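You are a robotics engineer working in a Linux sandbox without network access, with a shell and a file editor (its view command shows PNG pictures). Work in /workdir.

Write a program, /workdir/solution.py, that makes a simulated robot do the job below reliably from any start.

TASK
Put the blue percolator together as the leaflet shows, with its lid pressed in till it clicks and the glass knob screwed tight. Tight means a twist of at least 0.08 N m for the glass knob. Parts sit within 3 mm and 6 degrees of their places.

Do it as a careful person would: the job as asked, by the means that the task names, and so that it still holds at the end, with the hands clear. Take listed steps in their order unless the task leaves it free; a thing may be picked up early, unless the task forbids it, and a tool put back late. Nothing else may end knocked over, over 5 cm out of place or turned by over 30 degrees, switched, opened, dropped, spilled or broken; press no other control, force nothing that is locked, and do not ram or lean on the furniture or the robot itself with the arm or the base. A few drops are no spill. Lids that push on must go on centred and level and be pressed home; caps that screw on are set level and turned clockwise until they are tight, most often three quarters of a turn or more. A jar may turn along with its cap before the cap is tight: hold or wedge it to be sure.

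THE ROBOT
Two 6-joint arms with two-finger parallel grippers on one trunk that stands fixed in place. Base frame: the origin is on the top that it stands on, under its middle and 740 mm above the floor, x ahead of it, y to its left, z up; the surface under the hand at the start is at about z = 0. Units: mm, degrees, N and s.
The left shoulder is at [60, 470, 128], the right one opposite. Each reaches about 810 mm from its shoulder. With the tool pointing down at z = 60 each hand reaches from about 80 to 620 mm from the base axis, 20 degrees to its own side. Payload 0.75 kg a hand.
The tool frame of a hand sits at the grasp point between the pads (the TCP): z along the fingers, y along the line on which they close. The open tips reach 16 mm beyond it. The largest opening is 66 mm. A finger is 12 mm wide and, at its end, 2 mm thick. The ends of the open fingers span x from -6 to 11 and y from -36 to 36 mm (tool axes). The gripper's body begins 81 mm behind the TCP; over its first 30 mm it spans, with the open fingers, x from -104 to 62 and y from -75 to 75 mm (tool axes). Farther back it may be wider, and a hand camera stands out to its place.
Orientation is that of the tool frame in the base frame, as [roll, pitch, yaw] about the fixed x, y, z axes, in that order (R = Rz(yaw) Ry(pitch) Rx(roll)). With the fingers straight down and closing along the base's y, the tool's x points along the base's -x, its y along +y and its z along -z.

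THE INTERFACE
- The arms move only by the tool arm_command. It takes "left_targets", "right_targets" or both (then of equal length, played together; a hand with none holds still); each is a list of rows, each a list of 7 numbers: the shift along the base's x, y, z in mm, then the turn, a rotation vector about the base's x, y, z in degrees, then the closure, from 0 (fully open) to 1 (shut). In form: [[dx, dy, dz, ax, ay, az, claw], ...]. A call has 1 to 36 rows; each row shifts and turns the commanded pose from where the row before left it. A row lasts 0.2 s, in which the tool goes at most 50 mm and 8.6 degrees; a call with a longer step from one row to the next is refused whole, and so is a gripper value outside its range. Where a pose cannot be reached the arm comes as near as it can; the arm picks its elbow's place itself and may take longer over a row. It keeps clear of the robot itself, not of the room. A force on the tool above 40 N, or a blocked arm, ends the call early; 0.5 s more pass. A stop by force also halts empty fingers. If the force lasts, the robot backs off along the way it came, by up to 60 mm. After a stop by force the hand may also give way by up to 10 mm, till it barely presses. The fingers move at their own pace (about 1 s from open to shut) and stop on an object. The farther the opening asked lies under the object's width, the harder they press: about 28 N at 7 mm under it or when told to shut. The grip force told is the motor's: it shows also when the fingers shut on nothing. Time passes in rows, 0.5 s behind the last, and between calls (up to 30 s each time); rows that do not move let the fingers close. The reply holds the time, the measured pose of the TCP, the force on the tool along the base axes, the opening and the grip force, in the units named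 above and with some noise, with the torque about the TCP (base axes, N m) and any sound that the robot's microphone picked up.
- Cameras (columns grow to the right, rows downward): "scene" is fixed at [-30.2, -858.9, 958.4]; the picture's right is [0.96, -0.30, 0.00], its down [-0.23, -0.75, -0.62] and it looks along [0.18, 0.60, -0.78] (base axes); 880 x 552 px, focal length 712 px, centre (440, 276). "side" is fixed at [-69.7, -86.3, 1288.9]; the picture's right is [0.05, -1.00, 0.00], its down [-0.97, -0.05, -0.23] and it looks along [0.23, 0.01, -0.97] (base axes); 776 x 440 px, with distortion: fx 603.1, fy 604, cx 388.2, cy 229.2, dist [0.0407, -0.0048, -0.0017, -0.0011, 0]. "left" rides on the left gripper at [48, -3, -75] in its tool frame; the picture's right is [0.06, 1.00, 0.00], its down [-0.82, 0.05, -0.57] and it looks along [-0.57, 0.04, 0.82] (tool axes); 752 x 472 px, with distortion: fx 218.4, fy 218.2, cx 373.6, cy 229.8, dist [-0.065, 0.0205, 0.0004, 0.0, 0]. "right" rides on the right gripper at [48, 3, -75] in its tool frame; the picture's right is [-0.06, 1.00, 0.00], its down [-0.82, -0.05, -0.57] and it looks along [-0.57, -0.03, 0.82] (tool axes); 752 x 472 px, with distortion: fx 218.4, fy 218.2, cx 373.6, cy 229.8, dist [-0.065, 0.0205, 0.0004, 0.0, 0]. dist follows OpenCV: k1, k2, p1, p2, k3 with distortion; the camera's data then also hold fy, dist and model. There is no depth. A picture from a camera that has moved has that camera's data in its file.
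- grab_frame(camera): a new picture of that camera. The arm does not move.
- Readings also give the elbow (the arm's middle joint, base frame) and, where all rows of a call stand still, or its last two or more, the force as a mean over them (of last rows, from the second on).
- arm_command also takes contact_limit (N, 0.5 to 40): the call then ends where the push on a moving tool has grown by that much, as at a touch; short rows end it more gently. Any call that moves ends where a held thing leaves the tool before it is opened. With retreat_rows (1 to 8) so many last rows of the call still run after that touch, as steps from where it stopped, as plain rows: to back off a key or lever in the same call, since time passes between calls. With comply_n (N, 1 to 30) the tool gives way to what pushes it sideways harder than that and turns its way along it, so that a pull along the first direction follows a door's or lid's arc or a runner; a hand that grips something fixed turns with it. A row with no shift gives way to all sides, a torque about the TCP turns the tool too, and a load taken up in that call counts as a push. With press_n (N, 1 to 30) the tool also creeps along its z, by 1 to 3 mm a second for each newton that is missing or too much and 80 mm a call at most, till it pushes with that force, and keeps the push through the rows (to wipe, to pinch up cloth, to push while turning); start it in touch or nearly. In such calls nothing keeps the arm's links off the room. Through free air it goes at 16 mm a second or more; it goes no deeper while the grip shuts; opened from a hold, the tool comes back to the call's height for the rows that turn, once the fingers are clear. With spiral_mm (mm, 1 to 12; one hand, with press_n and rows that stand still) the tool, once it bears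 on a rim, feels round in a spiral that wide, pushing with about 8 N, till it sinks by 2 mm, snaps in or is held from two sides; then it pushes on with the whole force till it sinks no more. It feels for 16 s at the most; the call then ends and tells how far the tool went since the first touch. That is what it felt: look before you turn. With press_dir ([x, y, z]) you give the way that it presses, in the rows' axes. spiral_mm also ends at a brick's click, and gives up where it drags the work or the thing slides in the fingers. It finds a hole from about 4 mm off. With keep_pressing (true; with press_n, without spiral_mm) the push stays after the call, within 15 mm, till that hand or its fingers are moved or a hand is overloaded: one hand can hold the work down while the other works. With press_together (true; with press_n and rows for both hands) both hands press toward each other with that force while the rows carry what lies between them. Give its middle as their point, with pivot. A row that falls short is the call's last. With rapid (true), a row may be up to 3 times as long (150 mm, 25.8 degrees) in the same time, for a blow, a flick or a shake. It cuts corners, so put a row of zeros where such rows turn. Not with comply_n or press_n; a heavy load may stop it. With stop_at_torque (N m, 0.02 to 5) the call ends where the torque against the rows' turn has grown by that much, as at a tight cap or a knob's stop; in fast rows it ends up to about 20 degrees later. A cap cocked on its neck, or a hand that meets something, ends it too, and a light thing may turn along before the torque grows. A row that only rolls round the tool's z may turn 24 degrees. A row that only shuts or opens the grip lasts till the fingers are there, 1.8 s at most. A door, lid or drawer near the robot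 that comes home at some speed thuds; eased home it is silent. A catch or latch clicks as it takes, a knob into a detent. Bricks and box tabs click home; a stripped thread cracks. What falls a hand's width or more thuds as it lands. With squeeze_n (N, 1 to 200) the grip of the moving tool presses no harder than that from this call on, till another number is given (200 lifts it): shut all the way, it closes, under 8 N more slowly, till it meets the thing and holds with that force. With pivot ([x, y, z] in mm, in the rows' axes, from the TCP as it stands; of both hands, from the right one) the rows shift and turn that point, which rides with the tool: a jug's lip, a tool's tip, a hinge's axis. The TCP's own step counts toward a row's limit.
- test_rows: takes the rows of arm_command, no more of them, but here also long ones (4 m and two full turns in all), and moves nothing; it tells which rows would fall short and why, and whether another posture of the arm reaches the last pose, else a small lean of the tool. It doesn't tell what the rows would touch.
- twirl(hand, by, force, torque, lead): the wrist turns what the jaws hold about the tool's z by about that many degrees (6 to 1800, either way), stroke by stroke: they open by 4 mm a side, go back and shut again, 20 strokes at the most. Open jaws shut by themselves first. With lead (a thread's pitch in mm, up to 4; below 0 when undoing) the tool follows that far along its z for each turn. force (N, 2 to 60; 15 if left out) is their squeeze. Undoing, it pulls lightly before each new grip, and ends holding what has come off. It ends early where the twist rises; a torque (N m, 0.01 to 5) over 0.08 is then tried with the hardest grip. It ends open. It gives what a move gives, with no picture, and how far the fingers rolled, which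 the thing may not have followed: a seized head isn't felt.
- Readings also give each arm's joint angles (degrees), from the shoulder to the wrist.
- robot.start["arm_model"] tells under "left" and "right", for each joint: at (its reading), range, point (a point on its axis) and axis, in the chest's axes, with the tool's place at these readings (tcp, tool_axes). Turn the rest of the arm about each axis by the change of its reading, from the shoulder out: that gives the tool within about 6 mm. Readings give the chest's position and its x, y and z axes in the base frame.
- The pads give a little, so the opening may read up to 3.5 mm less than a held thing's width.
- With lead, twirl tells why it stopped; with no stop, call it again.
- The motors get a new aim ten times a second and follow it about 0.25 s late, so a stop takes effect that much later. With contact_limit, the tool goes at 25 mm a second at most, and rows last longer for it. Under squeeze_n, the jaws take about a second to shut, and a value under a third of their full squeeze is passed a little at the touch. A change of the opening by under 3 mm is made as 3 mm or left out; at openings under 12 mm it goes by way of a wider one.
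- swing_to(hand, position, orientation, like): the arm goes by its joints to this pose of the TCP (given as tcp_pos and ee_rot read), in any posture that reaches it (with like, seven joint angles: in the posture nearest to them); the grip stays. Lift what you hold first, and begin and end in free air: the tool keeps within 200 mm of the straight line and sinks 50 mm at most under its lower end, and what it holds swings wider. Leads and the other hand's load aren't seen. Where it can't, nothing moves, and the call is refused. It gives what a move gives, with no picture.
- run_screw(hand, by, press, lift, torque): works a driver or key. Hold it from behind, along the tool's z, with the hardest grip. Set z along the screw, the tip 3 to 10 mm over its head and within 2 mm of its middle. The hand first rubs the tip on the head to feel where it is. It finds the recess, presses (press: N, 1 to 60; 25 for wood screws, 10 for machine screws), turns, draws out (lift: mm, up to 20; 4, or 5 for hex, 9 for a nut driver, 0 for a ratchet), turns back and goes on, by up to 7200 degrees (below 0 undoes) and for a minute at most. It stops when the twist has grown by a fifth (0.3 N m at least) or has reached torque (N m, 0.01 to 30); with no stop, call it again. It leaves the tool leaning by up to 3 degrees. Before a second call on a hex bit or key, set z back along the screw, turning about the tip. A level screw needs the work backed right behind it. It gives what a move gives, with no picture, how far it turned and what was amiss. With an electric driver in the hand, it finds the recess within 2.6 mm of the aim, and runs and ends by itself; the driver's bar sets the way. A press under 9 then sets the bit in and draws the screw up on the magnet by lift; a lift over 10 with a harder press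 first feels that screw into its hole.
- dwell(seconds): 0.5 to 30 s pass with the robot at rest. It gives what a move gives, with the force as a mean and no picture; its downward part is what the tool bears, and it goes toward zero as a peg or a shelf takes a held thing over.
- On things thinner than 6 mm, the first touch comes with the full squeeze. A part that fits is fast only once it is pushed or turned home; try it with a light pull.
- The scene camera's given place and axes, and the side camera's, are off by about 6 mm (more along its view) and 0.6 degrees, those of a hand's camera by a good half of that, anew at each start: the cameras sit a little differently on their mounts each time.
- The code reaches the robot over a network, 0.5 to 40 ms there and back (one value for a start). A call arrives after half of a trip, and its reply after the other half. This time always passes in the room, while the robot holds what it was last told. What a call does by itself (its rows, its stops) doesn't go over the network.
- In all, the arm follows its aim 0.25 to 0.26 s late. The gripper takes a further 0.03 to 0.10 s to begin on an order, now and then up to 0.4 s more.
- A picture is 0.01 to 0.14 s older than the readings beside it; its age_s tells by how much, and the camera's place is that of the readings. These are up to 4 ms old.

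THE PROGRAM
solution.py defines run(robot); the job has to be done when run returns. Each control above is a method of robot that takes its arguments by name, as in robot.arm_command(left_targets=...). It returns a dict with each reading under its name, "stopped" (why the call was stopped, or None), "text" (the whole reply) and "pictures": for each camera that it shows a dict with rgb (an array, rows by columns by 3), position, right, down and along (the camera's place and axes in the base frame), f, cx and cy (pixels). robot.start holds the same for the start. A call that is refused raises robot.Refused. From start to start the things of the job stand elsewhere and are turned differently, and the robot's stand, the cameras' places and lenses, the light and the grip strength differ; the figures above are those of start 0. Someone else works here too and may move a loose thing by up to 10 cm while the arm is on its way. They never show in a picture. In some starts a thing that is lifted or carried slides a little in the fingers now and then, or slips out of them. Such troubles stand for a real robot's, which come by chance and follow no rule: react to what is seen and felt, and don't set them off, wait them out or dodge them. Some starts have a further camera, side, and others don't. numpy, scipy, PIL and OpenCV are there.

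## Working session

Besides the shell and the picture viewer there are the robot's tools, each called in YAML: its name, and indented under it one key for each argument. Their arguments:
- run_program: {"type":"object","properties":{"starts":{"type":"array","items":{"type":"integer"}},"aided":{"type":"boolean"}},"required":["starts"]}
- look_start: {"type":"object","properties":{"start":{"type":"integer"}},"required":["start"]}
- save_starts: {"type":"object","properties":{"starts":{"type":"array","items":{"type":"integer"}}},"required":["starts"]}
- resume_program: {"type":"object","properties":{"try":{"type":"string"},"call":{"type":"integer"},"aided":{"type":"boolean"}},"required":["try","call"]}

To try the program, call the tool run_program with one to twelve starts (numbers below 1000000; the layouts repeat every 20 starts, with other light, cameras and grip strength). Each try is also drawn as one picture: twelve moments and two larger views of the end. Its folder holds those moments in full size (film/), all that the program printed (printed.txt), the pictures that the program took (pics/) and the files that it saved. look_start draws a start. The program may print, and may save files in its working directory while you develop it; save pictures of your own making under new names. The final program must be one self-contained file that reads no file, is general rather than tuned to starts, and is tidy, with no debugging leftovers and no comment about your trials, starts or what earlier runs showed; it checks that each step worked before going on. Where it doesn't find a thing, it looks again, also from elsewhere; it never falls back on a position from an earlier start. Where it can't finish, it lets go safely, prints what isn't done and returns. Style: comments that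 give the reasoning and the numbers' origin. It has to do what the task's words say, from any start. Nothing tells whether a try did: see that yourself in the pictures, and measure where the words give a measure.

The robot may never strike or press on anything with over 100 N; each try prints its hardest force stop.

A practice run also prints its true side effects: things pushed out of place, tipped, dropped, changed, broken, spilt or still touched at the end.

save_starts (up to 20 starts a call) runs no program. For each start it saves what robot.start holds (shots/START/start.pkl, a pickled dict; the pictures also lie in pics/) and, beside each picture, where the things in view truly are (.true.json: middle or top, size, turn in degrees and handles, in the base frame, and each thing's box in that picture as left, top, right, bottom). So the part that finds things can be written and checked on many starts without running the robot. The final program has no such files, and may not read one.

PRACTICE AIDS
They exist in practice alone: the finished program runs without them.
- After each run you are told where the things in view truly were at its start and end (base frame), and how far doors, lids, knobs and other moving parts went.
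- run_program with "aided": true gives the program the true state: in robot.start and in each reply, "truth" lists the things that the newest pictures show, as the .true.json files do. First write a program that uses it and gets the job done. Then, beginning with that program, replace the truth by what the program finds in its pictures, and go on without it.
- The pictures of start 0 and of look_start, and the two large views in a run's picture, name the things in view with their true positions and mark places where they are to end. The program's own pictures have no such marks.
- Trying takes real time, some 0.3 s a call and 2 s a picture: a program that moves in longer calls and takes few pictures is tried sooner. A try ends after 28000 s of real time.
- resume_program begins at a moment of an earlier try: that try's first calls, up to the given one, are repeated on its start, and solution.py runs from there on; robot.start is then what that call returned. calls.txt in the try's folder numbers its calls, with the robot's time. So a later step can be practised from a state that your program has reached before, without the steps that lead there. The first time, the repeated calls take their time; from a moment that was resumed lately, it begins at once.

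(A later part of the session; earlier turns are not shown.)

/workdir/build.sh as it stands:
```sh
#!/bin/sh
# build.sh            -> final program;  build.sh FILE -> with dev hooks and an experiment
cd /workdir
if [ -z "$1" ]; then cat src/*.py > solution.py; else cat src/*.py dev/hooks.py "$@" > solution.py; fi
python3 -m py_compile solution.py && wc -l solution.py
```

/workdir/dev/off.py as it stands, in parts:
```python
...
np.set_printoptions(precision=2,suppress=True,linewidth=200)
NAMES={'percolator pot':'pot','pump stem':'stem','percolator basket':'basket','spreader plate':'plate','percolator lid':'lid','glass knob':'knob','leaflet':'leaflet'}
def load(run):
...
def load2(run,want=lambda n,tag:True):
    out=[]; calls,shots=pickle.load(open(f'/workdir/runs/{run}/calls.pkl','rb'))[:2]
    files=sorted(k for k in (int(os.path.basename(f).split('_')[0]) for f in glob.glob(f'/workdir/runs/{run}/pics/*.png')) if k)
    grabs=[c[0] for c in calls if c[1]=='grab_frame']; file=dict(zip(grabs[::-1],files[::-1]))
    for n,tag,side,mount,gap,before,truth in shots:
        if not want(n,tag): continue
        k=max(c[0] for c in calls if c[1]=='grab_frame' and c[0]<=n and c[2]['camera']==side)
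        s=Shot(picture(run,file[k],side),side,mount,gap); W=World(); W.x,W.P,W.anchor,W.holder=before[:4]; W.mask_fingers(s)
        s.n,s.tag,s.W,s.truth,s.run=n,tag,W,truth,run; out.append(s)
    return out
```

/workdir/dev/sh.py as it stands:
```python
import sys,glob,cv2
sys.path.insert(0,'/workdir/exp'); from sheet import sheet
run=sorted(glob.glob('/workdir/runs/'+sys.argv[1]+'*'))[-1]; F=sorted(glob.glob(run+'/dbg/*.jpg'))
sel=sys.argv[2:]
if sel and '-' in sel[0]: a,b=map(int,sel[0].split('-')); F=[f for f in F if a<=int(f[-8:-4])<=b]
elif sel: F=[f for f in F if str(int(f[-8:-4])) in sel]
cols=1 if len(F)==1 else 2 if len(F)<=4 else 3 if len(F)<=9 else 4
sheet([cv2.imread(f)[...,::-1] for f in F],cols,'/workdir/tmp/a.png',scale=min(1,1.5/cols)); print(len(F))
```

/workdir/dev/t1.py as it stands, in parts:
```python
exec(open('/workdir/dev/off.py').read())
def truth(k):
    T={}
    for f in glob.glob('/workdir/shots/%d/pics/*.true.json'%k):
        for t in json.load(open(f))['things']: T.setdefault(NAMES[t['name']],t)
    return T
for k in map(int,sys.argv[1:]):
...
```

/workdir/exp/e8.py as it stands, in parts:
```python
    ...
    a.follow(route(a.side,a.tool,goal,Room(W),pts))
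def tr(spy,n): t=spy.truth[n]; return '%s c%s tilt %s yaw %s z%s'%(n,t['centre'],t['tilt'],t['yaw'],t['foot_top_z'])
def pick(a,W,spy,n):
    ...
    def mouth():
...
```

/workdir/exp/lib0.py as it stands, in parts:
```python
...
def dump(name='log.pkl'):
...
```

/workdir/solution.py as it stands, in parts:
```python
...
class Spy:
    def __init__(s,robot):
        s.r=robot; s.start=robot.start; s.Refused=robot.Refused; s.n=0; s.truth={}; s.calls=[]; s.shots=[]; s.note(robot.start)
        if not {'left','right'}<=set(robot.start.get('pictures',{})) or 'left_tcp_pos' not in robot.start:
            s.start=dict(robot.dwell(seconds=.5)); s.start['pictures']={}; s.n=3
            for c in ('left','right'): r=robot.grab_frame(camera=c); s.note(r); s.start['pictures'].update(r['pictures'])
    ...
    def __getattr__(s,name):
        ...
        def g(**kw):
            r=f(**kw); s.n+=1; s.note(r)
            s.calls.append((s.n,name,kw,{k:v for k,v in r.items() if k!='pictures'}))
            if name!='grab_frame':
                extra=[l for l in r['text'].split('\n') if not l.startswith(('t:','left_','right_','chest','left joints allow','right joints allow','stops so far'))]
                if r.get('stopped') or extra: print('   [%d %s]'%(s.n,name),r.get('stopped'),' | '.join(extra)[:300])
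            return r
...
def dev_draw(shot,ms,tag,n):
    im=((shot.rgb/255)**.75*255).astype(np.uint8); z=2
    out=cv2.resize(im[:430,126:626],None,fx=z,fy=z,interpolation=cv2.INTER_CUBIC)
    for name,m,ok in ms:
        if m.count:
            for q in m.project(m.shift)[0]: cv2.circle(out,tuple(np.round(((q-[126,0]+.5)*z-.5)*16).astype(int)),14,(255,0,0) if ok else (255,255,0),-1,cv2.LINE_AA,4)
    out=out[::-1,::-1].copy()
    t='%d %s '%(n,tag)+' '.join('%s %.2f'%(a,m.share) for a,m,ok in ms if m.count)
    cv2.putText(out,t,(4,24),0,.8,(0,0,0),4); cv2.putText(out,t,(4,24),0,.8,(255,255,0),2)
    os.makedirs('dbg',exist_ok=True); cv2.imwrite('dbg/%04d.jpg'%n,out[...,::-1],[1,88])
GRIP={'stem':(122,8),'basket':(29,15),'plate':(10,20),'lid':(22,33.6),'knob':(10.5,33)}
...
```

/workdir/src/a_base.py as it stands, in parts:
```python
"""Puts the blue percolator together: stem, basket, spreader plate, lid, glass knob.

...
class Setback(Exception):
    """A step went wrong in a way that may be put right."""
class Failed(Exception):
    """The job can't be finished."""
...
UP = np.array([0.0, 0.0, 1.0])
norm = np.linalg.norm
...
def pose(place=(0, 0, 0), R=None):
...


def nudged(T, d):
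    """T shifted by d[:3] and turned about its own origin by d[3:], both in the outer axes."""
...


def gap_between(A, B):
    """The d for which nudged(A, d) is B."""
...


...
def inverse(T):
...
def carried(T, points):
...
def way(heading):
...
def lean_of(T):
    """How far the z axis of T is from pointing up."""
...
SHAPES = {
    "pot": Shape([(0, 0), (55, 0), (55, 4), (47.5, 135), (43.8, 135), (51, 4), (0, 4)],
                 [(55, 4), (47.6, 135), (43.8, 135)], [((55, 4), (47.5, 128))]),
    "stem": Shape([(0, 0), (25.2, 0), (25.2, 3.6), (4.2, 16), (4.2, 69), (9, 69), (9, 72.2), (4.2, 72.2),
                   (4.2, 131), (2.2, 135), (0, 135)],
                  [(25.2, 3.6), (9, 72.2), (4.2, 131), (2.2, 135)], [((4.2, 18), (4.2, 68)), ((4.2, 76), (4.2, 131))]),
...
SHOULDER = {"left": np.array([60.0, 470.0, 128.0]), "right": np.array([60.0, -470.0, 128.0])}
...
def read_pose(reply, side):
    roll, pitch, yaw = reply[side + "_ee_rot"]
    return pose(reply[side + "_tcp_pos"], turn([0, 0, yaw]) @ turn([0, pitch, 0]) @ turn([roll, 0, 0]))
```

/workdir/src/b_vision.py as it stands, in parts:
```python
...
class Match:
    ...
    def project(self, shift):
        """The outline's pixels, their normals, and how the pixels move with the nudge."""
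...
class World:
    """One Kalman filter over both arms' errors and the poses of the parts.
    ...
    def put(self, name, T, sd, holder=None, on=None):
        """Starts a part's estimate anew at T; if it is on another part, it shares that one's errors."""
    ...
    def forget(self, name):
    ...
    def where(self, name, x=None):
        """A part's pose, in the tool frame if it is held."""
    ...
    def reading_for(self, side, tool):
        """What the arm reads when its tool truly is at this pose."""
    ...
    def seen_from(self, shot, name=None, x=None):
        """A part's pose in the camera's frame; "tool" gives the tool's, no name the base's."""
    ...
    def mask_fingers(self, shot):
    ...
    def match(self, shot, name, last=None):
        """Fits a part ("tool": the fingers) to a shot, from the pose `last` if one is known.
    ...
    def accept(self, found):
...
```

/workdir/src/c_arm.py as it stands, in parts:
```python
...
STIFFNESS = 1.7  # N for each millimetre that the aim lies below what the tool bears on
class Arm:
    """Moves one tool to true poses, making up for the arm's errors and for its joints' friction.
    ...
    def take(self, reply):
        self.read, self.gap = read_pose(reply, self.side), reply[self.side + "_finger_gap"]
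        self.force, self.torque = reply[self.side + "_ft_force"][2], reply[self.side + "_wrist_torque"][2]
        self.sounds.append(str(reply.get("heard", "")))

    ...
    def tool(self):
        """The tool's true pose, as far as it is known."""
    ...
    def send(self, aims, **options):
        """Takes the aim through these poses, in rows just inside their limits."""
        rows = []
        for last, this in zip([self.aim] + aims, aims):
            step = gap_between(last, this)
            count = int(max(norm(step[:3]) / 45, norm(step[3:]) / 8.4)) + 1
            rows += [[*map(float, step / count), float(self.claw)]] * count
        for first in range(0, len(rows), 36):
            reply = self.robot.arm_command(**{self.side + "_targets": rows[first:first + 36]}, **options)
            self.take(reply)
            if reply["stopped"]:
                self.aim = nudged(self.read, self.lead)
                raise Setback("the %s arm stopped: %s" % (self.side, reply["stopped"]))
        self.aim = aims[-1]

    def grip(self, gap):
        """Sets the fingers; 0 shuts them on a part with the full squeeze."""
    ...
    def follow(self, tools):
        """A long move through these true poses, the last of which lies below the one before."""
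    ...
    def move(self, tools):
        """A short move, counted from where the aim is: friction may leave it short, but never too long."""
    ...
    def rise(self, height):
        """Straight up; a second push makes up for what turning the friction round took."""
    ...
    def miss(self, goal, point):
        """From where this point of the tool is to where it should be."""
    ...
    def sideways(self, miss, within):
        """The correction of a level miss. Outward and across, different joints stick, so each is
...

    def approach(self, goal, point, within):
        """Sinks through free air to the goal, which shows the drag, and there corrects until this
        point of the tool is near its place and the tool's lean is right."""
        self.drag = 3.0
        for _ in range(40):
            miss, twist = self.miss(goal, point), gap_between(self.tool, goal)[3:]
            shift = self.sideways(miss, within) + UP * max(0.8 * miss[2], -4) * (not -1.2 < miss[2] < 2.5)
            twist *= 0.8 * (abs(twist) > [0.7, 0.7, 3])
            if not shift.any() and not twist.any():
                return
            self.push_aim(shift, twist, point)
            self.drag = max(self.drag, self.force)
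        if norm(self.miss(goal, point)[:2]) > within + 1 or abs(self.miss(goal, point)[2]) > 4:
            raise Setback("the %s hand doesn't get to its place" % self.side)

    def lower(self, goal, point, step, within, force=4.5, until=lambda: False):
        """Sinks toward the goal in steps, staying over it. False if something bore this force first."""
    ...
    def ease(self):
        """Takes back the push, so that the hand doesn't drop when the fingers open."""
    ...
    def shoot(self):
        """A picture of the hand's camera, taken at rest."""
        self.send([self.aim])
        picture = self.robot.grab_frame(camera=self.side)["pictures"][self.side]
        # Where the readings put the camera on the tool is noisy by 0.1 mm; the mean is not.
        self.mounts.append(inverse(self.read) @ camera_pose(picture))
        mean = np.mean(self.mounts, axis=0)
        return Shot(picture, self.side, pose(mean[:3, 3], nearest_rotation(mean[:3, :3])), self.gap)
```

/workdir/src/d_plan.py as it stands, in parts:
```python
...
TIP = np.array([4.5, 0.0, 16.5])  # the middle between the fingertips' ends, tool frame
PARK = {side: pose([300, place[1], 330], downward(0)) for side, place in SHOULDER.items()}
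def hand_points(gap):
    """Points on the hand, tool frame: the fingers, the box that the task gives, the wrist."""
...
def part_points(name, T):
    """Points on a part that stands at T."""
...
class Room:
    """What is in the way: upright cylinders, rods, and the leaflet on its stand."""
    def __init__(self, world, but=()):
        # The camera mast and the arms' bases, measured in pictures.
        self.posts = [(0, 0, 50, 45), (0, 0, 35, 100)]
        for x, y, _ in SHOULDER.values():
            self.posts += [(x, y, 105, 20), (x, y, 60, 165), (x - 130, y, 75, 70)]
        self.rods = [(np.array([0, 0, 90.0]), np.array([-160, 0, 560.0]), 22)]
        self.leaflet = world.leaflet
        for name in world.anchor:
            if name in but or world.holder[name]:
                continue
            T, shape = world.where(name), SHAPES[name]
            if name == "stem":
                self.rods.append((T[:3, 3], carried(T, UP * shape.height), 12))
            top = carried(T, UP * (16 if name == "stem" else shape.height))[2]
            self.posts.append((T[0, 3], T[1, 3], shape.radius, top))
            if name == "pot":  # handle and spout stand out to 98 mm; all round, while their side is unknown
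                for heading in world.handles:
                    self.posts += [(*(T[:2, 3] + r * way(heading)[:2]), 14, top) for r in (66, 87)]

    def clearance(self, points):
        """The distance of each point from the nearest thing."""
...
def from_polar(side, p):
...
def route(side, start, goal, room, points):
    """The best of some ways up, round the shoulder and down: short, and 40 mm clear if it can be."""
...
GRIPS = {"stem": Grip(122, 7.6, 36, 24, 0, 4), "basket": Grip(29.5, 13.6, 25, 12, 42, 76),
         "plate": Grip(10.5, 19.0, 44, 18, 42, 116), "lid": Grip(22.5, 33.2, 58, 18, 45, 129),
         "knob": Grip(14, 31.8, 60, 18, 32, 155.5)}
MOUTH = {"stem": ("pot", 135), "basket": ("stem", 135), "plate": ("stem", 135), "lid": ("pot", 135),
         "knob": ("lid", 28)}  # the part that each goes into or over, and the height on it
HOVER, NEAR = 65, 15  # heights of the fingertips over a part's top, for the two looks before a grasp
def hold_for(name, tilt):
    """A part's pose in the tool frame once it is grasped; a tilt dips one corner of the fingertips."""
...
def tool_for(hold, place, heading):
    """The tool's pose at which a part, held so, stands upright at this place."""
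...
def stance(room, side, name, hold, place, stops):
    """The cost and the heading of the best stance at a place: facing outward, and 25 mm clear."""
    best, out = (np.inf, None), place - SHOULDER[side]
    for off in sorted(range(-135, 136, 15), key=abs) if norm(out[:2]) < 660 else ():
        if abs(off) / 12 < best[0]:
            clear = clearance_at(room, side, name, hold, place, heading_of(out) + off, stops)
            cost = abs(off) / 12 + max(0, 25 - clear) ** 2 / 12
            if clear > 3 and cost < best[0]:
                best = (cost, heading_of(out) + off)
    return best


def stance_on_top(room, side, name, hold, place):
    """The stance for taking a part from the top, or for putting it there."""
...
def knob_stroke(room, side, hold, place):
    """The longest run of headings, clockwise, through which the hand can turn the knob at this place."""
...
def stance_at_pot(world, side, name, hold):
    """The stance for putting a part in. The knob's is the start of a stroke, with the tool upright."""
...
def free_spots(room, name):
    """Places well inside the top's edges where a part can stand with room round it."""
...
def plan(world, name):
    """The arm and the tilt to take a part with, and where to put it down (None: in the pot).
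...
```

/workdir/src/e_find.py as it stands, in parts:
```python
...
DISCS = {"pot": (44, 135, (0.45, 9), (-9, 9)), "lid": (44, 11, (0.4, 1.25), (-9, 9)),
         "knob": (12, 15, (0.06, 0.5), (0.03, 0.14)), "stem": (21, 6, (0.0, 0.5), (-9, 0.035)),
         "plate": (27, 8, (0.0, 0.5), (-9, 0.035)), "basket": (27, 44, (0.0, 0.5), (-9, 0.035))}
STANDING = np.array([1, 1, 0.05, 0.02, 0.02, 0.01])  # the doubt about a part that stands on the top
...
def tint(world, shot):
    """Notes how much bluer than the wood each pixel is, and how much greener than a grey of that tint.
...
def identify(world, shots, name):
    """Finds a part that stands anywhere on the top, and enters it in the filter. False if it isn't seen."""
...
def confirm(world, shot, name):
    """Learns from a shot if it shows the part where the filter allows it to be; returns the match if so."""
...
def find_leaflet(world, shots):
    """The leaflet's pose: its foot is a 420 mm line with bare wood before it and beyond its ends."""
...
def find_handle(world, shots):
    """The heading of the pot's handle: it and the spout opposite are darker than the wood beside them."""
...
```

```bash
cd /workdir && sed -i 's|max(0, 25 - clear) \*\* 2 / 12|max(0, 25 - clear) ** 2 / 6|' src/d_plan.py && cat >> src/e_find.py <<'E'


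E
cat > src/f_job.py <<'E'
# ---------------------------------------------------------------- the job

# Views from 320 mm up, as bearing and distance from the shoulder and heading off the bearing.
# The first round shows nearly all that the arms reach twice; the second looks from elsewhere.
VIEWS = [{"left": [(-30, 230, -40), (-30, 370, 40), (-75, 420, -40), (-60, 230, -40), (-90, 230, 40)],
          "right": [(-45, 230, -40), (-15, 230, -40), (30, 230, 0), (30, 230, 40), (45, 370, 40), (90, 230, 40)]},
         {"left": [(-15, 370, -40), (-45, 400, 0), (-75, 230, -40), (-105, 330, 0)],
          "right": [(-60, 300, -40), (15, 230, -40), (15, 360, 0), (45, 230, 40), (90, 380, 0)]}]

# Doubts about a part in the tool frame: just after a grasp, from one look to the next, after a slide.
GRASPED = np.array([1.2, 0.5, 1.2, 1.5, 2.0, 0.1])
CREEP = np.array([0.4, 0.05, 0.4, 0.3, 0.8, 0.0])
SLID = np.array([3.0, 0.3, 4.0, 2.0, 7.0, 0.0])


class Job:
    def __init__(self, robot):
        self.world = World()
        self.arms = {side: Arm(robot, side, self.world) for side in SHOULDER}
        self.done = []  # the parts that sit in their places

    # ------------------------------------------------------------ going about and looking

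    def held(self, arm):
        return next((name for name, side in self.world.holder.items() if side == arm.side), None)

    def with_pot(self):
        return [name for name in ["pot"] + self.done if name in self.world.anchor]

    def travel(self, arm, goal):
        """Takes a hand to a pose, with the other one out of the way."""
        for other in self.arms.values():
            if other is not arm:
                self.park(other)
        self.go(arm, goal)

    def go(self, arm, goal):
        points, name = hand_points(arm.gap), self.held(arm)
        if name:
            points = np.vstack([points, part_points(name, self.world.where(name))])
        arm.follow(route(arm.side, arm.tool, goal, Room(self.world), points))

    def park(self, arm):
        if norm(gap_between(arm.tool, PARK[arm.side])) > 45:
            self.go(arm, PARK[arm.side])

    def look(self, arm, fingers=False):
        """Takes a picture and learns from it; the shot's `seen` names the parts that it confirmed."""
        world, shot, held = self.world, arm.shoot(), self.held(arm)
        if fingers and not held:  # they show where the camera sits on the hand
            found = world.match(shot, "tool")
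            if found.share > 0.6:
                world.accept(found)
        world.mask_fingers(shot)
        tint(world, shot)
        shot.seen = set()
        if held:
            for doubt in (CREEP, SLID):
                world.doubt([held], doubt)
                if confirm(world, shot, held):
                    shot.seen.add(held)
                    break
        far = {name: norm(world.seen_from(shot, name)[:3, 3]) for name in world.anchor if not world.holder[name]}
        shot.seen |= {name for name in sorted(far, key=far.get) if far[name] < 550 and confirm(world, shot, name)}
        return shot

    def sight(self, arm, names, fingers=False):
        """Looks at parts that stand together, and makes sure that they still are where they were."""
        world, shot = self.world, self.look(arm, fingers)
        if shot.seen & set(names):
            return shot
        world.doubt(names, [6, 6, 0, 0, 0, 0])
        shot.seen |= {name for name in names if confirm(world, shot, name)}
        if shot.seen & set(names):
            return shot
        for name in names:
            world.forget(name)
        self.recognise([shot], names[:1])
        raise Setback("the %s isn't where it was" % names[0])

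    def recognise(self, shots, names):
        """Enters those of these parts that the shots show."""
        world = self.world
        for name in names:
            if name not in world.anchor and identify(world, shots, name) and name == "pot":
                world.handles = range(0, 360, 20)
                for inner in self.done[-1:] if "lid" in self.done else self.done:
                    self.seat(inner, GRIPS[inner].seat)
        if "pot" in world.anchor and len(world.handles) > 2 and len(shots) > 3:
            handle = find_handle(world, shots)
            world.handles = [handle, handle + 180]

    def find(self, needed):
        """Looks over the top until these parts are found; if the first round fails, nothing loose is trusted."""
        world = self.world
        for views in VIEWS + VIEWS[:1]:
            if all(name in world.anchor for name in needed):
                return
            shots = []
            for side, stops in views.items():
                arm = self.arms[side]
                for bearing, distance, off in stops:
                    self.travel(arm, from_polar(side, np.r_[bearing, distance, 320, off, 0, 0, 0]))
                    shots.append(self.look(arm, fingers=True))
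            loose = [name for name in DISCS if name not in self.done and not world.holder.get(name)]
            for name in set(loose[1:]) - set().union(*(shot.seen for shot in shots)):
                if views is VIEWS[0]:
                    world.forget(name)
            self.recognise(shots, [name for name in loose if name in ("pot", "lid")])
            if world.leaflet is None:
                world.leaflet = find_leaflet(world, shots)
            self.recognise(shots, loose)
        missing = [name for name in needed if name not in world.anchor]
        if missing:
            raise Failed("can't find the " + " or the ".join(missing))

    # ------------------------------------------------------------ taking and leaving a part

    def grasp(self, arm, name, hold, heading):
        """From just over a part, closes the fingers on it."""
        world, over = self.world, SHAPES[name].height - GRIPS[name].tip

        def at(up):
            return tool_for(hold, world.where(name)[:3, 3] + up * UP, heading)
        arm.approach(at(over + 5), TIP, 0.8)
        if not arm.lower(at(4), TIP, 6, 0.9) or not arm.lower(at(0.3), TIP, 2, 0.7):
            if -arm.miss(at(0), TIP)[2] > 2.5:
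                raise Setback("the fingers met something above the %s" % name)
        self.look(arm)
        if norm(arm.miss(at(0), TIP)[:2]) > 4:
            raise Setback("the %s isn't between the fingers" % name)
        arm.grip(0)
        if abs(arm.gap - GRIPS[name].width) > 2.5:
            raise Setback("the fingers closed to %.0f mm, which isn't the %s" % (arm.gap, name))
        taken = inverse(arm.tool) @ world.where(name)
        taken[1, 3] = -taken[1, 2] * GRIPS[name].tip  # the fingers draw it to their middle
        world.put(name, taken, GRASPED, holder=arm.side)

    def pick(self, arm, name, tilt):
        world, hold, over = self.world, hold_for(name, tilt), SHAPES[name].height - GRIPS[name].tip
        planned = world.where(name)[:3, 3]
        heading = stance_on_top(Room(world, but=[name]), arm.side, name, hold, planned)[1]
        arm.grip(GRIPS[name].opening)
        self.travel(arm, tool_for(hold, planned + (over + HOVER) * UP, heading))
        self.sight(arm, [name], fingers=True)
        arm.move([tool_for(hold, world.where(name)[:3, 3] + (over + up) * UP, heading) for up in (HOVER - 15, NEAR)])
        self.sight(arm, [name])
        self.grasp(arm, name, hold, heading)
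        arm.rise(35)
        self.check_hold(arm, name)
        self.look(arm)

    def check_hold(self, arm, name):
        if arm.gap < GRIPS[name].width - 5:
            raise Setback("the %s has left the fingers" % name)

    def let_go(self, arm, name):
        """Opens the fingers and draws them up until they are over the part."""
        arm.ease()
        self.world.put(name, arm.tool @ self.world.where(name), [2, 2, 2, 1, 1, 0.1])
        arm.grip(GRIPS[name].opening if name != "stem" else 24)
        arm.rise(SHAPES[name].height - GRIPS[name].tip + NEAR + 5)

    def put_down(self, arm, name, spot):
        """Stands the held part on the top, at this spot or else at the nearest free one."""
        world, room = self.world, Room(self.world)
        spots = sorted(free_spots(room, name), key=lambda s: norm(s - arm.tool[:3, 3]))
        for spot in ([] if spot is None else [spot]) + spots:
            heading = stance_on_top(room, arm.side, name, world.where(name), spot)[1]
            if heading is not None and room.clearance(spot + 3 * UP) > SHAPES[name].radius + 25:
                break
        else:
            raise Failed("there is no room to put the %s down" % name)

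        def at(up):
            return tool_for(world.where(name), spot + up * UP, heading)
        self.travel(arm, at(30))
        self.look(arm)
        self.check_hold(arm, name)
        foot = world.where(name)[:3, 3]
        arm.approach(at(12), foot, 2.0)
        arm.lower(at(-12), foot, 2.0, 2.0, force=3.5)
        self.let_go(arm, name)
        world.put(name, pose(world.where(name)[:3, 3] * [1, 1, 0]), STANDING * [3, 3, 1, 1, 1, 1])
        self.sight(arm, [name])

    # ------------------------------------------------------------ putting a part in

    def seat(self, name, height):
        """Enters a part as sitting on the pot's axis."""
        self.world.put(name, pose([*self.world.where("pot")[:2, 3], height]), [0.8, 0.8, 1.5, 0.7, 0.7, 0.1], on="pot")

    def fit(self, arm, name, heading):
        """Brings the held part over its mouth, lines it up by two looks, and lowers it until it bears."""
        world, grip, (base, height) = self.world, GRIPS[name], MOUTH[name]

        def over(up, ahead=0.0):
            return tool_for(world.where(name), carried(world.where(base), height * UP) + up * UP + ahead * way(heading),
                            heading)

        def seated(up):
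            return tool_for(world.where(name), np.r_[world.where("pot")[:2, 3], grip.seat + up], heading)
        # The part hides what is right under it, so the first look is taken from beside the mouth.
        self.travel(arm, over(16, grip.aside))
        self.check_hold(arm, name)
        self.sight(arm, self.with_pot())
        arm.move([over(14)])
        self.look(arm)
        self.check_hold(arm, name)
        foot = world.where(name)[:3, 3]
        arm.approach(over(4), foot, 1.0 if name == "stem" else 0.35)
        if name == "stem":  # it has 18 mm of room in the mouth, but a narrow well to find in the floor
            sunk = arm.lower(seated(24), foot, 15, 1.5)
            if sunk:
                self.look(arm)
                foot = world.where(name)[:3, 3]
                arm.approach(seated(12), foot, 0.6)
        elif name in ("basket", "plate"):
            sunk = arm.lower(over(-7), foot, 2, 0.35) and arm.lower(seated(5), foot, 6, 0.8)
        else:
            sunk = True
        if sunk:
            arm.lower(seated(-7), foot, 2, 0.5)
        above = (arm.tool @ world.where(name))[2, 3] - grip.seat
        if above > 3.5:
            arm.rise(max(0.0, carried(world.where(base), height * UP)[2] - grip.seat - above) + 20)
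            world.doubt(self.with_pot(), [2, 2, 0, 0, 0, 0])
            raise Setback("the %s stuck %.0f mm above its seat" % (name, above))
        if name == "lid":
            self.press_home(arm, seated(-20), foot)
        if name == "knob":
            self.screw(arm, heading)
        self.let_go(arm, name)
        self.done.append(name)
        self.check_seat(arm, name)

    def press_home(self, arm, goal, foot):
        """Pushes the lid until it clicks; a push fit takes up to 25 N."""
        arm.sounds.clear()
        arm.lower(goal, foot, 1.5, 0.7, force=29, until=lambda: clicked(arm))

    def screw(self, arm, heading):
        """Turns the knob in stroke by stroke, until it is tight."""
        world, hold = self.world, hold_for("knob", 0)
        free = None
        for _ in range(8):
            place = (arm.tool @ world.where("knob"))[:3, 3]
            stroke = knob_stroke(Room(world, but=SHAPES), arm.side, hold, place)
            tight, free = self.twist(arm, heading, stroke[-1], free)
            if tight:
                return
            height = (arm.tool @ world.where("knob"))[2, 3]
            self.let_go(arm, "knob")
            world.doubt(self.with_pot(), [1.5, 1.5, 0, 0, 0, 0])
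            self.seat("knob", height)
            over = (SHAPES["knob"].height - GRIPS["knob"].tip + NEAR) * UP
            heading = stroke[0]
            arm.follow([tool_for(hold, place + over + 10 * UP, h) for h in stroke[::-1]]
                       + [tool_for(hold, place + over, heading)])
            self.sight(arm, self.with_pot())
            self.grasp(arm, "knob", hold, heading)
        raise Failed("the knob doesn't get tight")

    def twist(self, arm, heading, last, free):
        """One stroke about the knob's own axis, pressing lightly; tells whether the torque rose."""
        world = self.world
        hold = world.where("knob")
        foot, place = hold[:3, 3], (arm.tool @ hold)[:3, 3]
        torques = []
        while heading > last + 1:
            step = min(15.0, heading - last)
            place[2] = (arm.tool @ hold)[2, 3]
            start = world.reading_for(arm.side, tool_for(hold, place, heading))
            fix = arm.sideways(place - carried(arm.tool, foot), 0.4)
            fix[2] = -np.clip((arm.drag + 5 - arm.force) / STIFFNESS / 2, -0.8, 1.2)
            aims = [nudged(arm.aim, gap_between(start, world.reading_for(arm.side, tool_for(hold, place, heading - k * step)))
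                           + k * np.r_[fix, 0, 0, 0]) for k in np.linspace(0, 1, 5)[1:]]
            arm.send(aims)
            heading -= step
            torques.append(arm.torque)
            if free is None and len(torques) == 5:
                free = float(np.median(torques))
            if free is not None and arm.torque > free + TIGHT:
                return True, free
        return False, free

    def check_seat(self, arm, name):
        world = self.world
        self.seat(name, GRIPS[name].seat)
        if name == "lid":
            for inner in ("stem", "basket", "plate"):
                world.forget(inner)
        self.look(arm)

    # ------------------------------------------------------------ the whole

    def recover(self):
        """After a setback: gives up what has left the fingers, and draws the hands up."""
        for arm in self.arms.values():
            name = self.held(arm)
            if name and arm.gap < GRIPS[name].width - 5:
                self.world.forget(name)
            if not self.held(arm) and arm.claw == 1:
                arm.grip(arm.gap + 10)
            if arm.tool[2, 3] < 200:
                arm.rise(min(70.0, 210 - arm.tool[2, 3]))

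    def add(self, name):
        """Gets one part into its place, starting afresh from what is known after each setback."""
        world, setbacks = self.world, 0
        while name not in self.done:
            try:
                self.find(["pot", name])
                spot = None
                if not world.holder[name]:
                    side, tilt, spot = plan(world, name)
                    self.pick(self.arms[side], name, tilt)
                arm = self.arms[world.holder[name]]
                heading = stance_at_pot(world, arm.side, name, world.where(name))[1]
                if spot is None and heading is not None:
                    self.fit(arm, name, heading)
                else:
                    self.put_down(arm, name, spot)
            except Setback as what:
                setbacks += 1
                print("Setback: %s." % what)
                if setbacks > 6:
                    raise Failed("too many setbacks with the " + name) from what
                self.recover()


TIGHT = 0.13


def clicked(arm):
    return any("snap" in sound or "click" in sound for sound in arm.sounds)


def run(robot):
    job = Job(robot)
    try:
        for arm in job.arms.values():
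            arm.rise(min(60.0, max(0.0, 320 - arm.tool[2, 3])))
        for name in GRIPS:
            job.add(name)
    except Failed as why:
        print("Not done: %s." % why)
    for arm in job.arms.values():
        job.park(arm)
E
cat > dev/hooks.py <<'E'

# ======== development hooks (not part of the final program)
import pickle, time, os, copy, traceback
np.set_printoptions(precision=1,suppress=True,linewidth=200)
NAMES={'percolator pot':'pot','pump stem':'stem','percolator basket':'basket','spreader plate':'plate','percolator lid':'lid','glass knob':'knob','leaflet':'leaflet'}
LOG=[]
def log(*a): LOG.append('%4d '%SPY.n+' '.join(str(x) for x in a))
class Spy:
    def __init__(s,robot):
        global SPY; SPY=s
        s.r=robot; s.start=robot.start; s.Refused=robot.Refused; s.n=0; s.truth={}; s.calls=[]; s.shots=[]; s.states=[]; s.note(robot.start); s.t=0
        if not {'left','right'}<=set(robot.start.get('pictures',{})) or 'left_tcp_pos' not in robot.start:
            s.start=dict(robot.dwell(seconds=.5)); s.start['pictures']={}; s.n=3
            for c in ('left','right'): r=robot.grab_frame(camera=c); s.note(r); s.start['pictures'].update(r['pictures'])
    def note(s,r):
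        s.fresh=set()
        for t in r.get('truth') or []:
            if t['name'] in NAMES: s.truth[NAMES[t['name']]]=t; s.fresh.add(NAMES[t['name']])
    def __getattr__(s,name):
        f=getattr(s.r,name)
        def g(**kw):
            r=f(**kw); s.n+=1; s.note(r); s.t=r.get('t',s.t)
            s.calls.append((s.n,name,kw,{k:v for k,v in r.items() if k!='pictures'}))
            if name!='grab_frame':
                extra=[l for l in r['text'].split('\n') if not l.startswith(('t:','left_','right_','chest','left joints allow','right joints allow','stops so far'))]
                if r.get('stopped') or extra: log('   !!',r.get('stopped'),' | '.join(extra)[:300])
            return r
        return g
def dev_draw(shot,ms,tag,n):
    im=((shot.rgb/255)**.75*255).astype(np.uint8); z=2
    out=cv2.resize(im[:430,126:626],None,fx=z,fy=z,interpolation=cv2.INTER_CUBIC)
    for name,m,ok in ms:
        if m.count:
            for q in m.project(m.shift)[0]: cv2.circle(out,tuple(np.round(((q-[126,0]+.5)*z-.5)*16).astype(int)),14,(255,0,0) if ok else (255,255,0),-1,cv2.LINE_AA,4)
    out=out[::-1,::-1].copy()
    t='%d %s '%(n,tag)+' '.join('%s %.2f'%(a,m.share) for a,m,ok in ms if m.count)
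    cv2.putText(out,t,(4,24),0,.8,(0,0,0),4); cv2.putText(out,t,(4,24),0,.8,(255,255,0),2)
    os.makedirs('dbg',exist_ok=True); cv2.imwrite('dbg/%04d.jpg'%n,out[...,::-1],[1,85])
def tr(n):
    t=SPY.truth.get(n); return '' if not t else '{%s %s t%s y%.0f z%s}'%(n,t['centre'][:2],t['tilt'],t['yaw'],t['foot_top_z'][0])
MS=[]; STACK=[]
_match,_accept=World.match,World.accept
def match_(self,shot,name,last=None):
    m=_match(self,shot,name,last); MS.append([name,m,False]); return m
def accept_(self,m):
    _accept(self,m)
    for e in MS:
        if e[1] is m: e[2]=True
World.match,World.accept=match_,accept_
_look=Job.look
def look_(self,arm,fingers=False):
    W=self.world; MS.clear(); before=copy.deepcopy((W.x,W.P,W.anchor,W.holder,W.leaflet,W.handles))
    s=_look(self,arm,fingers); h=self.held(arm); tag=STACK[-1] if STACK else ''
    log('  look',' '.join('%s%s %.2f/%d/s%.0f'%('' if ok else '~',n,m.share,m.count,m.surprise) for n,m,ok in MS if m.count and (n!='tool' or not ok)),
        ('| hand %s lean %s gap %.1f %s'%(W.where(h)[:3,3],np.degrees(W.where(h)[:2,2]),arm.gap,tr(h))) if h else '')
    dev_draw(s,list(MS),tag,SPY.n); SPY.shots.append((SPY.n,tag,arm.side,s.mount,s.gap,before,copy.deepcopy(SPY.truth)))
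    return s
Job.look=look_
def traced(cls,name,after=None,save=False):
    f=getattr(cls,name)
    def g(self,*a,**k):
        if cls is Job and name!='find': log(name,*[x.side if isinstance(x,Arm) else x for x in a if not(isinstance(x,np.ndarray) and x.ndim>1)]); STACK.append(name)
        if save: SPY.states.append((SPY.n,name,dev_state(self)))
        n=SPY.n
        try: r=f(self,*a,**k)
        finally:
            if cls is Job and name!='find': STACK.pop()
        if after and SPY.n>n: after(self,r,SPY.n-n,*a)
        return r
    setattr(cls,name,g)
def dev_state(job):
    W=job.world
    return copy.deepcopy(dict(world=W.__dict__,job={k:v for k,v in job.__dict__.items() if k not in('world','arms')},arms={s:{k:v for k,v in a.__dict__.items() if k not in('robot','world')} for s,a in job.arms.items()}))
def dev_restore(job,run,n):
    st=[s for s in pickle.load(open('/workdir/runs/%s/calls.pkl'%run,'rb'))[2] if s[0]==n][0][2]
    job.world.__dict__.update(st['world']); job.__dict__.update(st['job'])
    for s,a in job.arms.items(): a.__dict__.update(st['arms'][s])
def found(job,r,k,needed):
    W=job.world; log('found',' '.join('%s %s'%(n,(W.where(n)[:2,3]-SPY.truth[n]['centre'][:2]) if n in SPY.truth else W.where(n)[:2,3]) for n in W.anchor if not W.holder[n]),'handle',list(W.handles)[:1],'leaflet',None if W.leaflet is None else W.leaflet[:2,3],tr('pot'))
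traced(Job,'find',found)
for n_ in ('pick','fit','put_down','screw','recover','press_home','add'): traced(Job,n_,save=True)
traced(Job,'check_seat',lambda j,r,k,arm,n:log('  seat',j.world.where(n)[:3,3]-j.world.where('pot')[:3,3],'lean %.1f'%lean_of(j.world.where(n)),tr(n),tr('pot')))
traced(Arm,'approach',lambda a,r,k,goal,pt,w:log('  approach',k,'calls',a.miss(goal,pt),'drag %.1f'%a.drag))
traced(Arm,'lower',lambda a,r,k,goal,pt,*x:log('  lower',r,k,'calls',a.miss(goal,pt),'F %.1f drag %.1f'%(a.force,a.drag)))
_twist=Job.twist
def twist_(self,arm,*a):
    k=len(SPY.calls); r=_twist(self,arm,*a); C=[c[3] for c in SPY.calls[k:] if c[1]=='arm_command']
    log('  twist',r,'\n        tq',' '.join('%d'%round(100*c[arm.side+'_wrist_torque'][2]) for c in C),'\n        Fz',' '.join('%.0f'%c[arm.side+'_ft_force'][2] for c in C),'\n        z ',' '.join('%.1f'%c[arm.side+'_tcp_pos'][2] for c in C),'gap',arm.gap)
    if SPY.truth: SPY.grab_frame(camera=arm.side); log('   ',tr('knob'),tr('lid'),tr('pot'))
    return r
Job.twist=twist_
_print=print
def print(*a): log('PRINT',*a); _print(SPY.n,*a)
_run=run
def run(robot):
    spy=Spy(robot); t0=time.time()
    try: _run(spy)
    except Exception: log(traceback.format_exc()); _print(traceback.format_exc()[-600:])
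    finally:
        _print('calls',spy.n,'t',spy.t,'real %.0f'%(time.time()-t0))
        pickle.dump((spy.calls,spy.shots,spy.states),open('calls.pkl','wb')); open('log.txt','w').write('\n'.join(LOG)+'\n')
E
echo "" > exp/none.py; ./build.sh exp/none.py
```

```text
1534 solution.py
```

run_program:
  starts: [13]
  aided: true

```text
start 13: the program ran to its end; ended at 398 s after 402 calls; force stops 0; side effects: none; picture: runs/015_start13/film.png
truly, at the start (base frame, mm): percolator pot middle [57.0, -263.0, 68.0], turned 173.0 degrees; pump stem middle [239.0, -82.0, 68.0], turned -136.0 degrees; percolator basket middle [145.0, -62.0, 23.0], turned 83.0 degrees; spreader plate middle [178.0, 45.0, 9.0], turned 129.0 degrees; percolator lid middle [328.0, -304.0, 14.0], turned -142.0 degrees; glass knob middle [302.0, -593.0, 15.0], turned -49.0 degrees; leaflet middle [509.0, -462.0, 133.0], turned -97.0 degrees
truly, at the end (base frame, mm): percolator pot middle [58.0, -260.0, 68.0], turned 167.0 degrees; pump stem middle [59.0, -260.0, 72.0], turned -113.0 degrees; percolator basket middle [59.0, -261.0, 98.0], turned 90.0 degrees; spreader plate middle [58.0, -261.0, 125.0], turned 137.0 degrees; percolator lid middle [59.0, -261.0, 143.0], turned -85.0 degrees; glass knob middle [59.0, -261.0, 165.0], turned -145.0 degrees; leaflet middle [509.0, -462.0, 133.0], turned -97.0 degrees
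39 Setback: the stem isn't where it was.
43 Setback: the stem isn't where it was.
47 Setback: the stem isn't where it was.
51 Setback: the stem isn't where it was.
119 Setback: the basket isn't where it was.
calls 402 t 398.4 real 805
```

```bash
cd /workdir && cut -c1-220 runs/015_start13/log.txt
```

```text
   0 add stem
   4   look  
   7   look  
  10   look  
  13   look  
  16   look  
  20   look  
  23   look  
  26   look  
  29   look  
  32   look  
  35   look  
  35 found pot [-5.8 -6.9] lid [-5.9 -8.6] knob [-10.9 -10.2] stem [-4.7 -5.8] plate [-3.2 -3.2] basket [-5.3 -5.3] handle [168.0] leaflet [ 506.8 -487. ] {pot [57.0, -263.0] t0 y173 z0.0}
  35 pick right stem 0
  39   look ~stem 0.18/151/s4 ~basket 0.33/222/s27 ~plate 0.25/61/s18 
  39 PRINT Setback: the stem isn't where it was.
  39 recover
  39 pick right stem 0
  43   look ~stem 0.31/150/s5 ~basket 0.34/221/s23 ~plate 0.22/26/s3 
  43 PRINT Setback: the stem isn't where it was.
  43 recover
  43 pick right stem 0
  47   look ~stem 0.32/150/s2 ~basket 0.32/221/s18 ~plate 0.27/38/s3 
  47 PRINT Setback: the stem isn't where it was.
  47 recover
  47 pick right stem 0
  51   look ~stem 0.29/150/s2 ~basket 0.60/222/s49 ~plate 0.38/46/s31 
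  51 PRINT Setback: the stem isn't where it was.
  51 recover
  51 pick right stem 0
  55   look stem 0.36/150/s2 ~basket 0.33/221/s11 ~plate 0.31/46/s21 
  58   look stem 0.38/152/s10 ~basket 0.64/222/s47 ~plate 0.50/21/s28 
  63   approach 5 calls [ 0.6 -0.  -0.9] drag 4.0
  66   lower True 3 calls [ 0.5 -1.  -0.4] F 3.5 drag 4.2
  68   lower True 2 calls [ 0.9  0.3 -0.7] F 3.9 drag 4.0
  70   look stem 0.38/152/s3 ~basket 0.67/222/s53 
  75   look stem 0.53/114/s10 ~basket 0.67/222/s44 ~plate 0.47/115/s32 | hand [  3.5   0.2 136. ] lean [-0.1 -0.2] gap 7.6 {stem [240.0, -81.0] t0 y-135 z35.0}
  75 fit right stem 92.35972658322832
  78   look stem 0.45/115/s8 pot 0.68/171/s10 lid 0.68/166/s25 | hand [  4.4   0.1 134.3] lean [-0.  -0.3] gap 7.6 {stem [61.0, -261.0] t0 y-109 z160.0}
  81   look stem 0.47/115/s6 pot 0.74/175/s1 lid 0.71/166/s6 | hand [  4.6   0.1 132.7] lean [0.1 0.1] gap 7.6 {stem [59.0, -262.0] t1 y-109 z150.0}
  85   approach 4 calls [-0.4  0.9  0. ] drag 5.7
  94   lower True 9 calls [-0.4 -0.3 -0.4] F 4.0 drag 4.3
  96   look stem 0.55/117/s4 pot 0.74/115/s21 lid 0.51/108/s6 | hand [  4.4   0.  131.8] lean [0.8 0.3] gap 7.6 {stem [59.0, -263.0] t1 y-109 z27.0}
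  99   approach 3 calls [-0.2  0.4 -0.1] drag 4.0
 106   lower False 7 calls [-0.1 -0.7 -7.5] F 13.4 drag 3.8
 110 check_seat right stem
 112   look stem 0.51/149/s3 pot 0.77/121/s1 basket 0.34/51/s16 lid 0.50/147/s2 ~plate 0.27/16/s1 
 112   seat [0.  0.2 5.1] lean 0.9 {stem [58.0, -264.0] t0 y-106 z4.0} {pot [57.0, -263.0] t0 y173 z0.0}
 112 add basket
 112 pick right basket 0
 116   look basket 0.50/208/s11 plate 0.55/139/s3 
 119   look ~basket 0.07/180/s2 plate 0.61/135/s9 
 119 PRINT Setback: the basket isn't where it was.
 119 recover
 121 pick right basket 0
 125   look basket 0.57/203/s3 ~lid 0.53/23/s3 plate 0.82/24/s10 
 128   look basket 0.46/183/s5 plate 0.65/24/s10 
 132   approach 4 calls [ 0.5 -0.8 -0.5] drag 4.0
 136   lower True 4 calls [0.7 0.5 0.6] F 4.4 drag 4.6
 138   lower True 2 calls [0.6 0.6 0.2] F 3.5 drag 4.4
 140   look basket 0.45/165/s8 plate 0.48/35/s1 
 145   look basket 0.53/141/s1 | hand [ 3.8 -0.  44. ] lean [0.8 0.1] gap 13.6 {basket [172.0, -134.0] t0 y79 z34.0}
 145 fit right basket 92.5165664351528
 148   look basket 0.51/142/s3 stem 0.39/126/s7 pot 0.78/84/s6 lid 0.61/121/s1 | hand [ 4.1  0.1 43.6] lean [0.6 0.2] gap 13.6 {basket [59.0, -223.0] t1 y100 z156.0}
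 151   look basket 0.64/142/s0 ~stem 0.41/20/s1 pot 0.71/98/s1 lid 0.64/166/s4 | hand [ 4.2  0.1 43.5] lean [0.5 0.1] gap 13.6 {basket [59.0, -261.0] t1 y100 z153.0}
 157   approach 6 calls [0.3 0.1 1.3] drag 4.2
 164   lower True 7 calls [0.4 0.2 0.2] F 3.8 drag 4.6
 173   lower True 9 calls [-0.2 -1.  -0.5] F 4.1 drag 4.3
 177   lower False 4 calls [-0.2 -1.3 -6.6] F 11.9 drag 4.6
 181 check_seat right basket
 183   look basket 0.71/146/s2 stem 0.48/59/s1 pot 0.76/115/s0 lid 0.63/96/s3 ~plate 0.26/16/s2 
 183   seat [ 0.1  0.6 75.7] lean 0.8 {basket [59.0, -264.0] t0 y97 z76.0} {pot [57.0, -263.0] t0 y173 z0.0}
 183 add plate
 183 pick right plate 0
 187   look plate 0.52/137/s16 
 190   look plate 0.58/134/s7 
 195   approach 5 calls [-0.7  0.4 -0.2] drag 3.9
 198   lower True 3 calls [-1.   0.4  0.2] F 3.7 drag 3.9
 200   lower True 2 calls [-0.2  0.6  0. ] F 3.7 drag 3.7
 202   look plate 0.46/123/s8 
 207   look plate 0.59/98/s0 | hand [ 4.4 -0.  26.6] lean [-1.4 -0.1] gap 19.0 {plate [179.0, 45.0] t0 y128 z34.0}
 207 fit right plate 92.4620732541326
 210   look plate 0.56/100/s9 basket 0.74/118/s0 stem 0.37/56/s5 pot 0.73/72/s1 lid 0.62/64/s1 | hand [ 5.   0.  26.6] lean [0.8 0. ] gap 19.0 {plate [58.0, -221.0] t1 y144 z162.0}
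 213   look plate 0.49/99/s3 basket 0.69/58/s0 pot 0.72/104/s1 lid 0.55/147/s1 | hand [ 5.3 -0.  26. ] lean [ 0.2 -0.2] gap 19.0 {plate [57.0, -261.0] t2 y144 z151.0}
 230   approach 17 calls [0.3 0.  1.4] drag 3.5
 241   lower True 11 calls [-0.1  0.3 -0.2] F 3.2 drag 3.3
 243   lower True 2 calls [ 0.3  0.2 -0.6] F 4.4 drag 3.8
 248   lower False 5 calls [ 0.4 -2.2 -5.5] F 13.4 drag 3.5
 252 check_seat right plate
 254   look plate 0.71/106/s5 stem 0.54/51/s3 pot 0.80/137/s0 lid 0.57/131/s2 
 254   seat [ -0.5  -0.3 116. ] lean 1.4 {plate [58.0, -264.0] t0 y143 z116.0} {pot [57.0, -263.0] t0 y173 z0.0}
 254 add lid
 254 pick right lid 0
 258   look lid 0.42/166/s16 
 261   look lid 0.37/154/s10 
 264   approach 3 calls [0.7 0.  0. ] drag 4.8
 266   lower True 2 calls [ 0.1 -0.6 -0.1] F 5.9 drag 4.7
 268   lower True 2 calls [ 0.  -0.6 -0.6] F 3.7 drag 4.5
 270   look lid 0.34/150/s9 
 275   look lid 0.66/131/s6 | hand [ 6.4 -0.1 37.4] lean [1.9 0.6] gap 33.2 {lid [329.0, -304.0] t0 y-141 z34.0}
 275 fit right lid 92.33749239954346
 278   look lid 0.62/132/s0 plate 0.80/30/s3 pot 0.87/44/s4 | hand [ 6.6 -0.1 37.3] lean [1.8 0.5] gap 33.2 {lid [55.0, -218.0] t1 y-80 z151.0}
 281   look lid 0.63/131/s0 | hand [ 6.4 -0.1 37.5] lean [1.8 0.5] gap 33.2 {lid [59.0, -262.0] t1 y-80 z142.0}
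 285   approach 4 calls [-0.3 -0.3 -0.2] drag 3.8
 292   lower False 7 calls [ 0.2 -0.3 -7.3] F 12.5 drag 3.6
 292 press_home right [ 6.4 -0.1 37.5]
 296    !! None heard: snap
 296   lower True 4 calls [  0.   -0.7 -16.7] F 16.7 drag 4.1
 300 check_seat right lid
 302   look lid 0.64/155/s6 
 302   seat [ -0.2  -1.2 128.6] lean 1.4 {lid [58.0, -265.0] t0 y-75 z129.0} {pot [57.0, -265.0] t0 y174 z0.0}
 302 add knob
 302 pick right knob 0
 306   look knob 0.46/53/s11 
 309   look knob 0.41/53/s13 
 312   approach 3 calls [0.8 0.4 0.2] drag 5.3
 316   lower True 4 calls [0.4 0.8 0.8] F 4.6 drag 5.0
 318   lower True 2 calls [0.3 0.8 0.3] F 4.6 drag 4.8
 320   look knob 0.38/63/s4 
 325   look knob 0.54/43/s1 | hand [ 4.5 -0.1 29.3] lean [1.3 0.2] gap 31.6 {knob [302.0, -593.0] t0 y-48 z35.0}
 325 fit right knob 242.47690610270814
 329   look knob 0.65/41/s9 lid 0.61/135/s10 | hand [ 4.4 -0.  28. ] lean [2. 1.] gap 31.6 {knob [45.0, -294.0] t3 y-137 z171.0}
 332   look knob 0.54/43/s2 lid 0.68/93/s5 | hand [ 5.  -0.1 28. ] lean [1.1 1.4] gap 31.6 {knob [57.0, -270.0] t1 y-136 z167.0}
 340   approach 8 calls [-0.1 -0.   2. ] drag 4.2
 349   lower False 9 calls [-0.7 -0.4 -6.7] F 12.3 drag 4.2
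 349 screw right 242.47690610270814
 369   twist (False, 0.02) 
        tq 2 6 1 6 2 1 4 3 1 3 -1 2 1 5 1 -1 2 1 1 -6 
        Fz 8 8 8 9 8 10 10 12 6 11 6 11 8 10 6 6 7 9 6 11 
        z  181.9 181.4 181.1 180.9 180.6 180.4 180.3 180.1 179.8 179.6 179.5 179.4 178.7 178.7 178.5 178.4 178.2 178.2 178.3 178.2 gap 31.2
 370     {knob [61.0, -263.0] t0 y-73 z151.0} {lid [61.0, -263.0] t0 y-73 z129.0} {pot [60.0, -263.0] t0 y176 z0.0}
 377   look knob 0.65/53/s7 lid 0.75/87/s6 
 381   approach 4 calls [-0.4  0.7 -1.1] drag 4.6
 385   lower True 4 calls [-0.4  1.2  0.3] F 3.7 drag 4.4
 387   lower True 2 calls [-0.2 -0.4 -0.2] F 3.5 drag 4.2
 389   look knob 0.39/61/s3 lid 0.82/73/s4 
 395   twist (True, 0.02) 
        tq 2 2 7 14 34 
        Fz 9 6 5 11 9 
        z  177.8 177.6 177.4 177.3 176.7 gap 31.2
 396     {knob [59.0, -261.0] t0 y-145 z150.0} {lid [59.0, -261.0] t0 y-84 z129.0} {pot [58.0, -260.0] t0 y167 z0.0}
 399 check_seat right knob
 401   look knob 0.55/53/s2 ~lid 0.16/100/s0 
 401   seat [ -0.1   0.7 154.3] lean 0.1 {knob [59.0, -261.0] t0 y-145 z150.0} {pot [58.0, -260.0] t0 y167 z0.0}
```

```bash
cd /workdir; python3 dev/sh.py 015 39 55 58 119 261 309
```

```text
6
```

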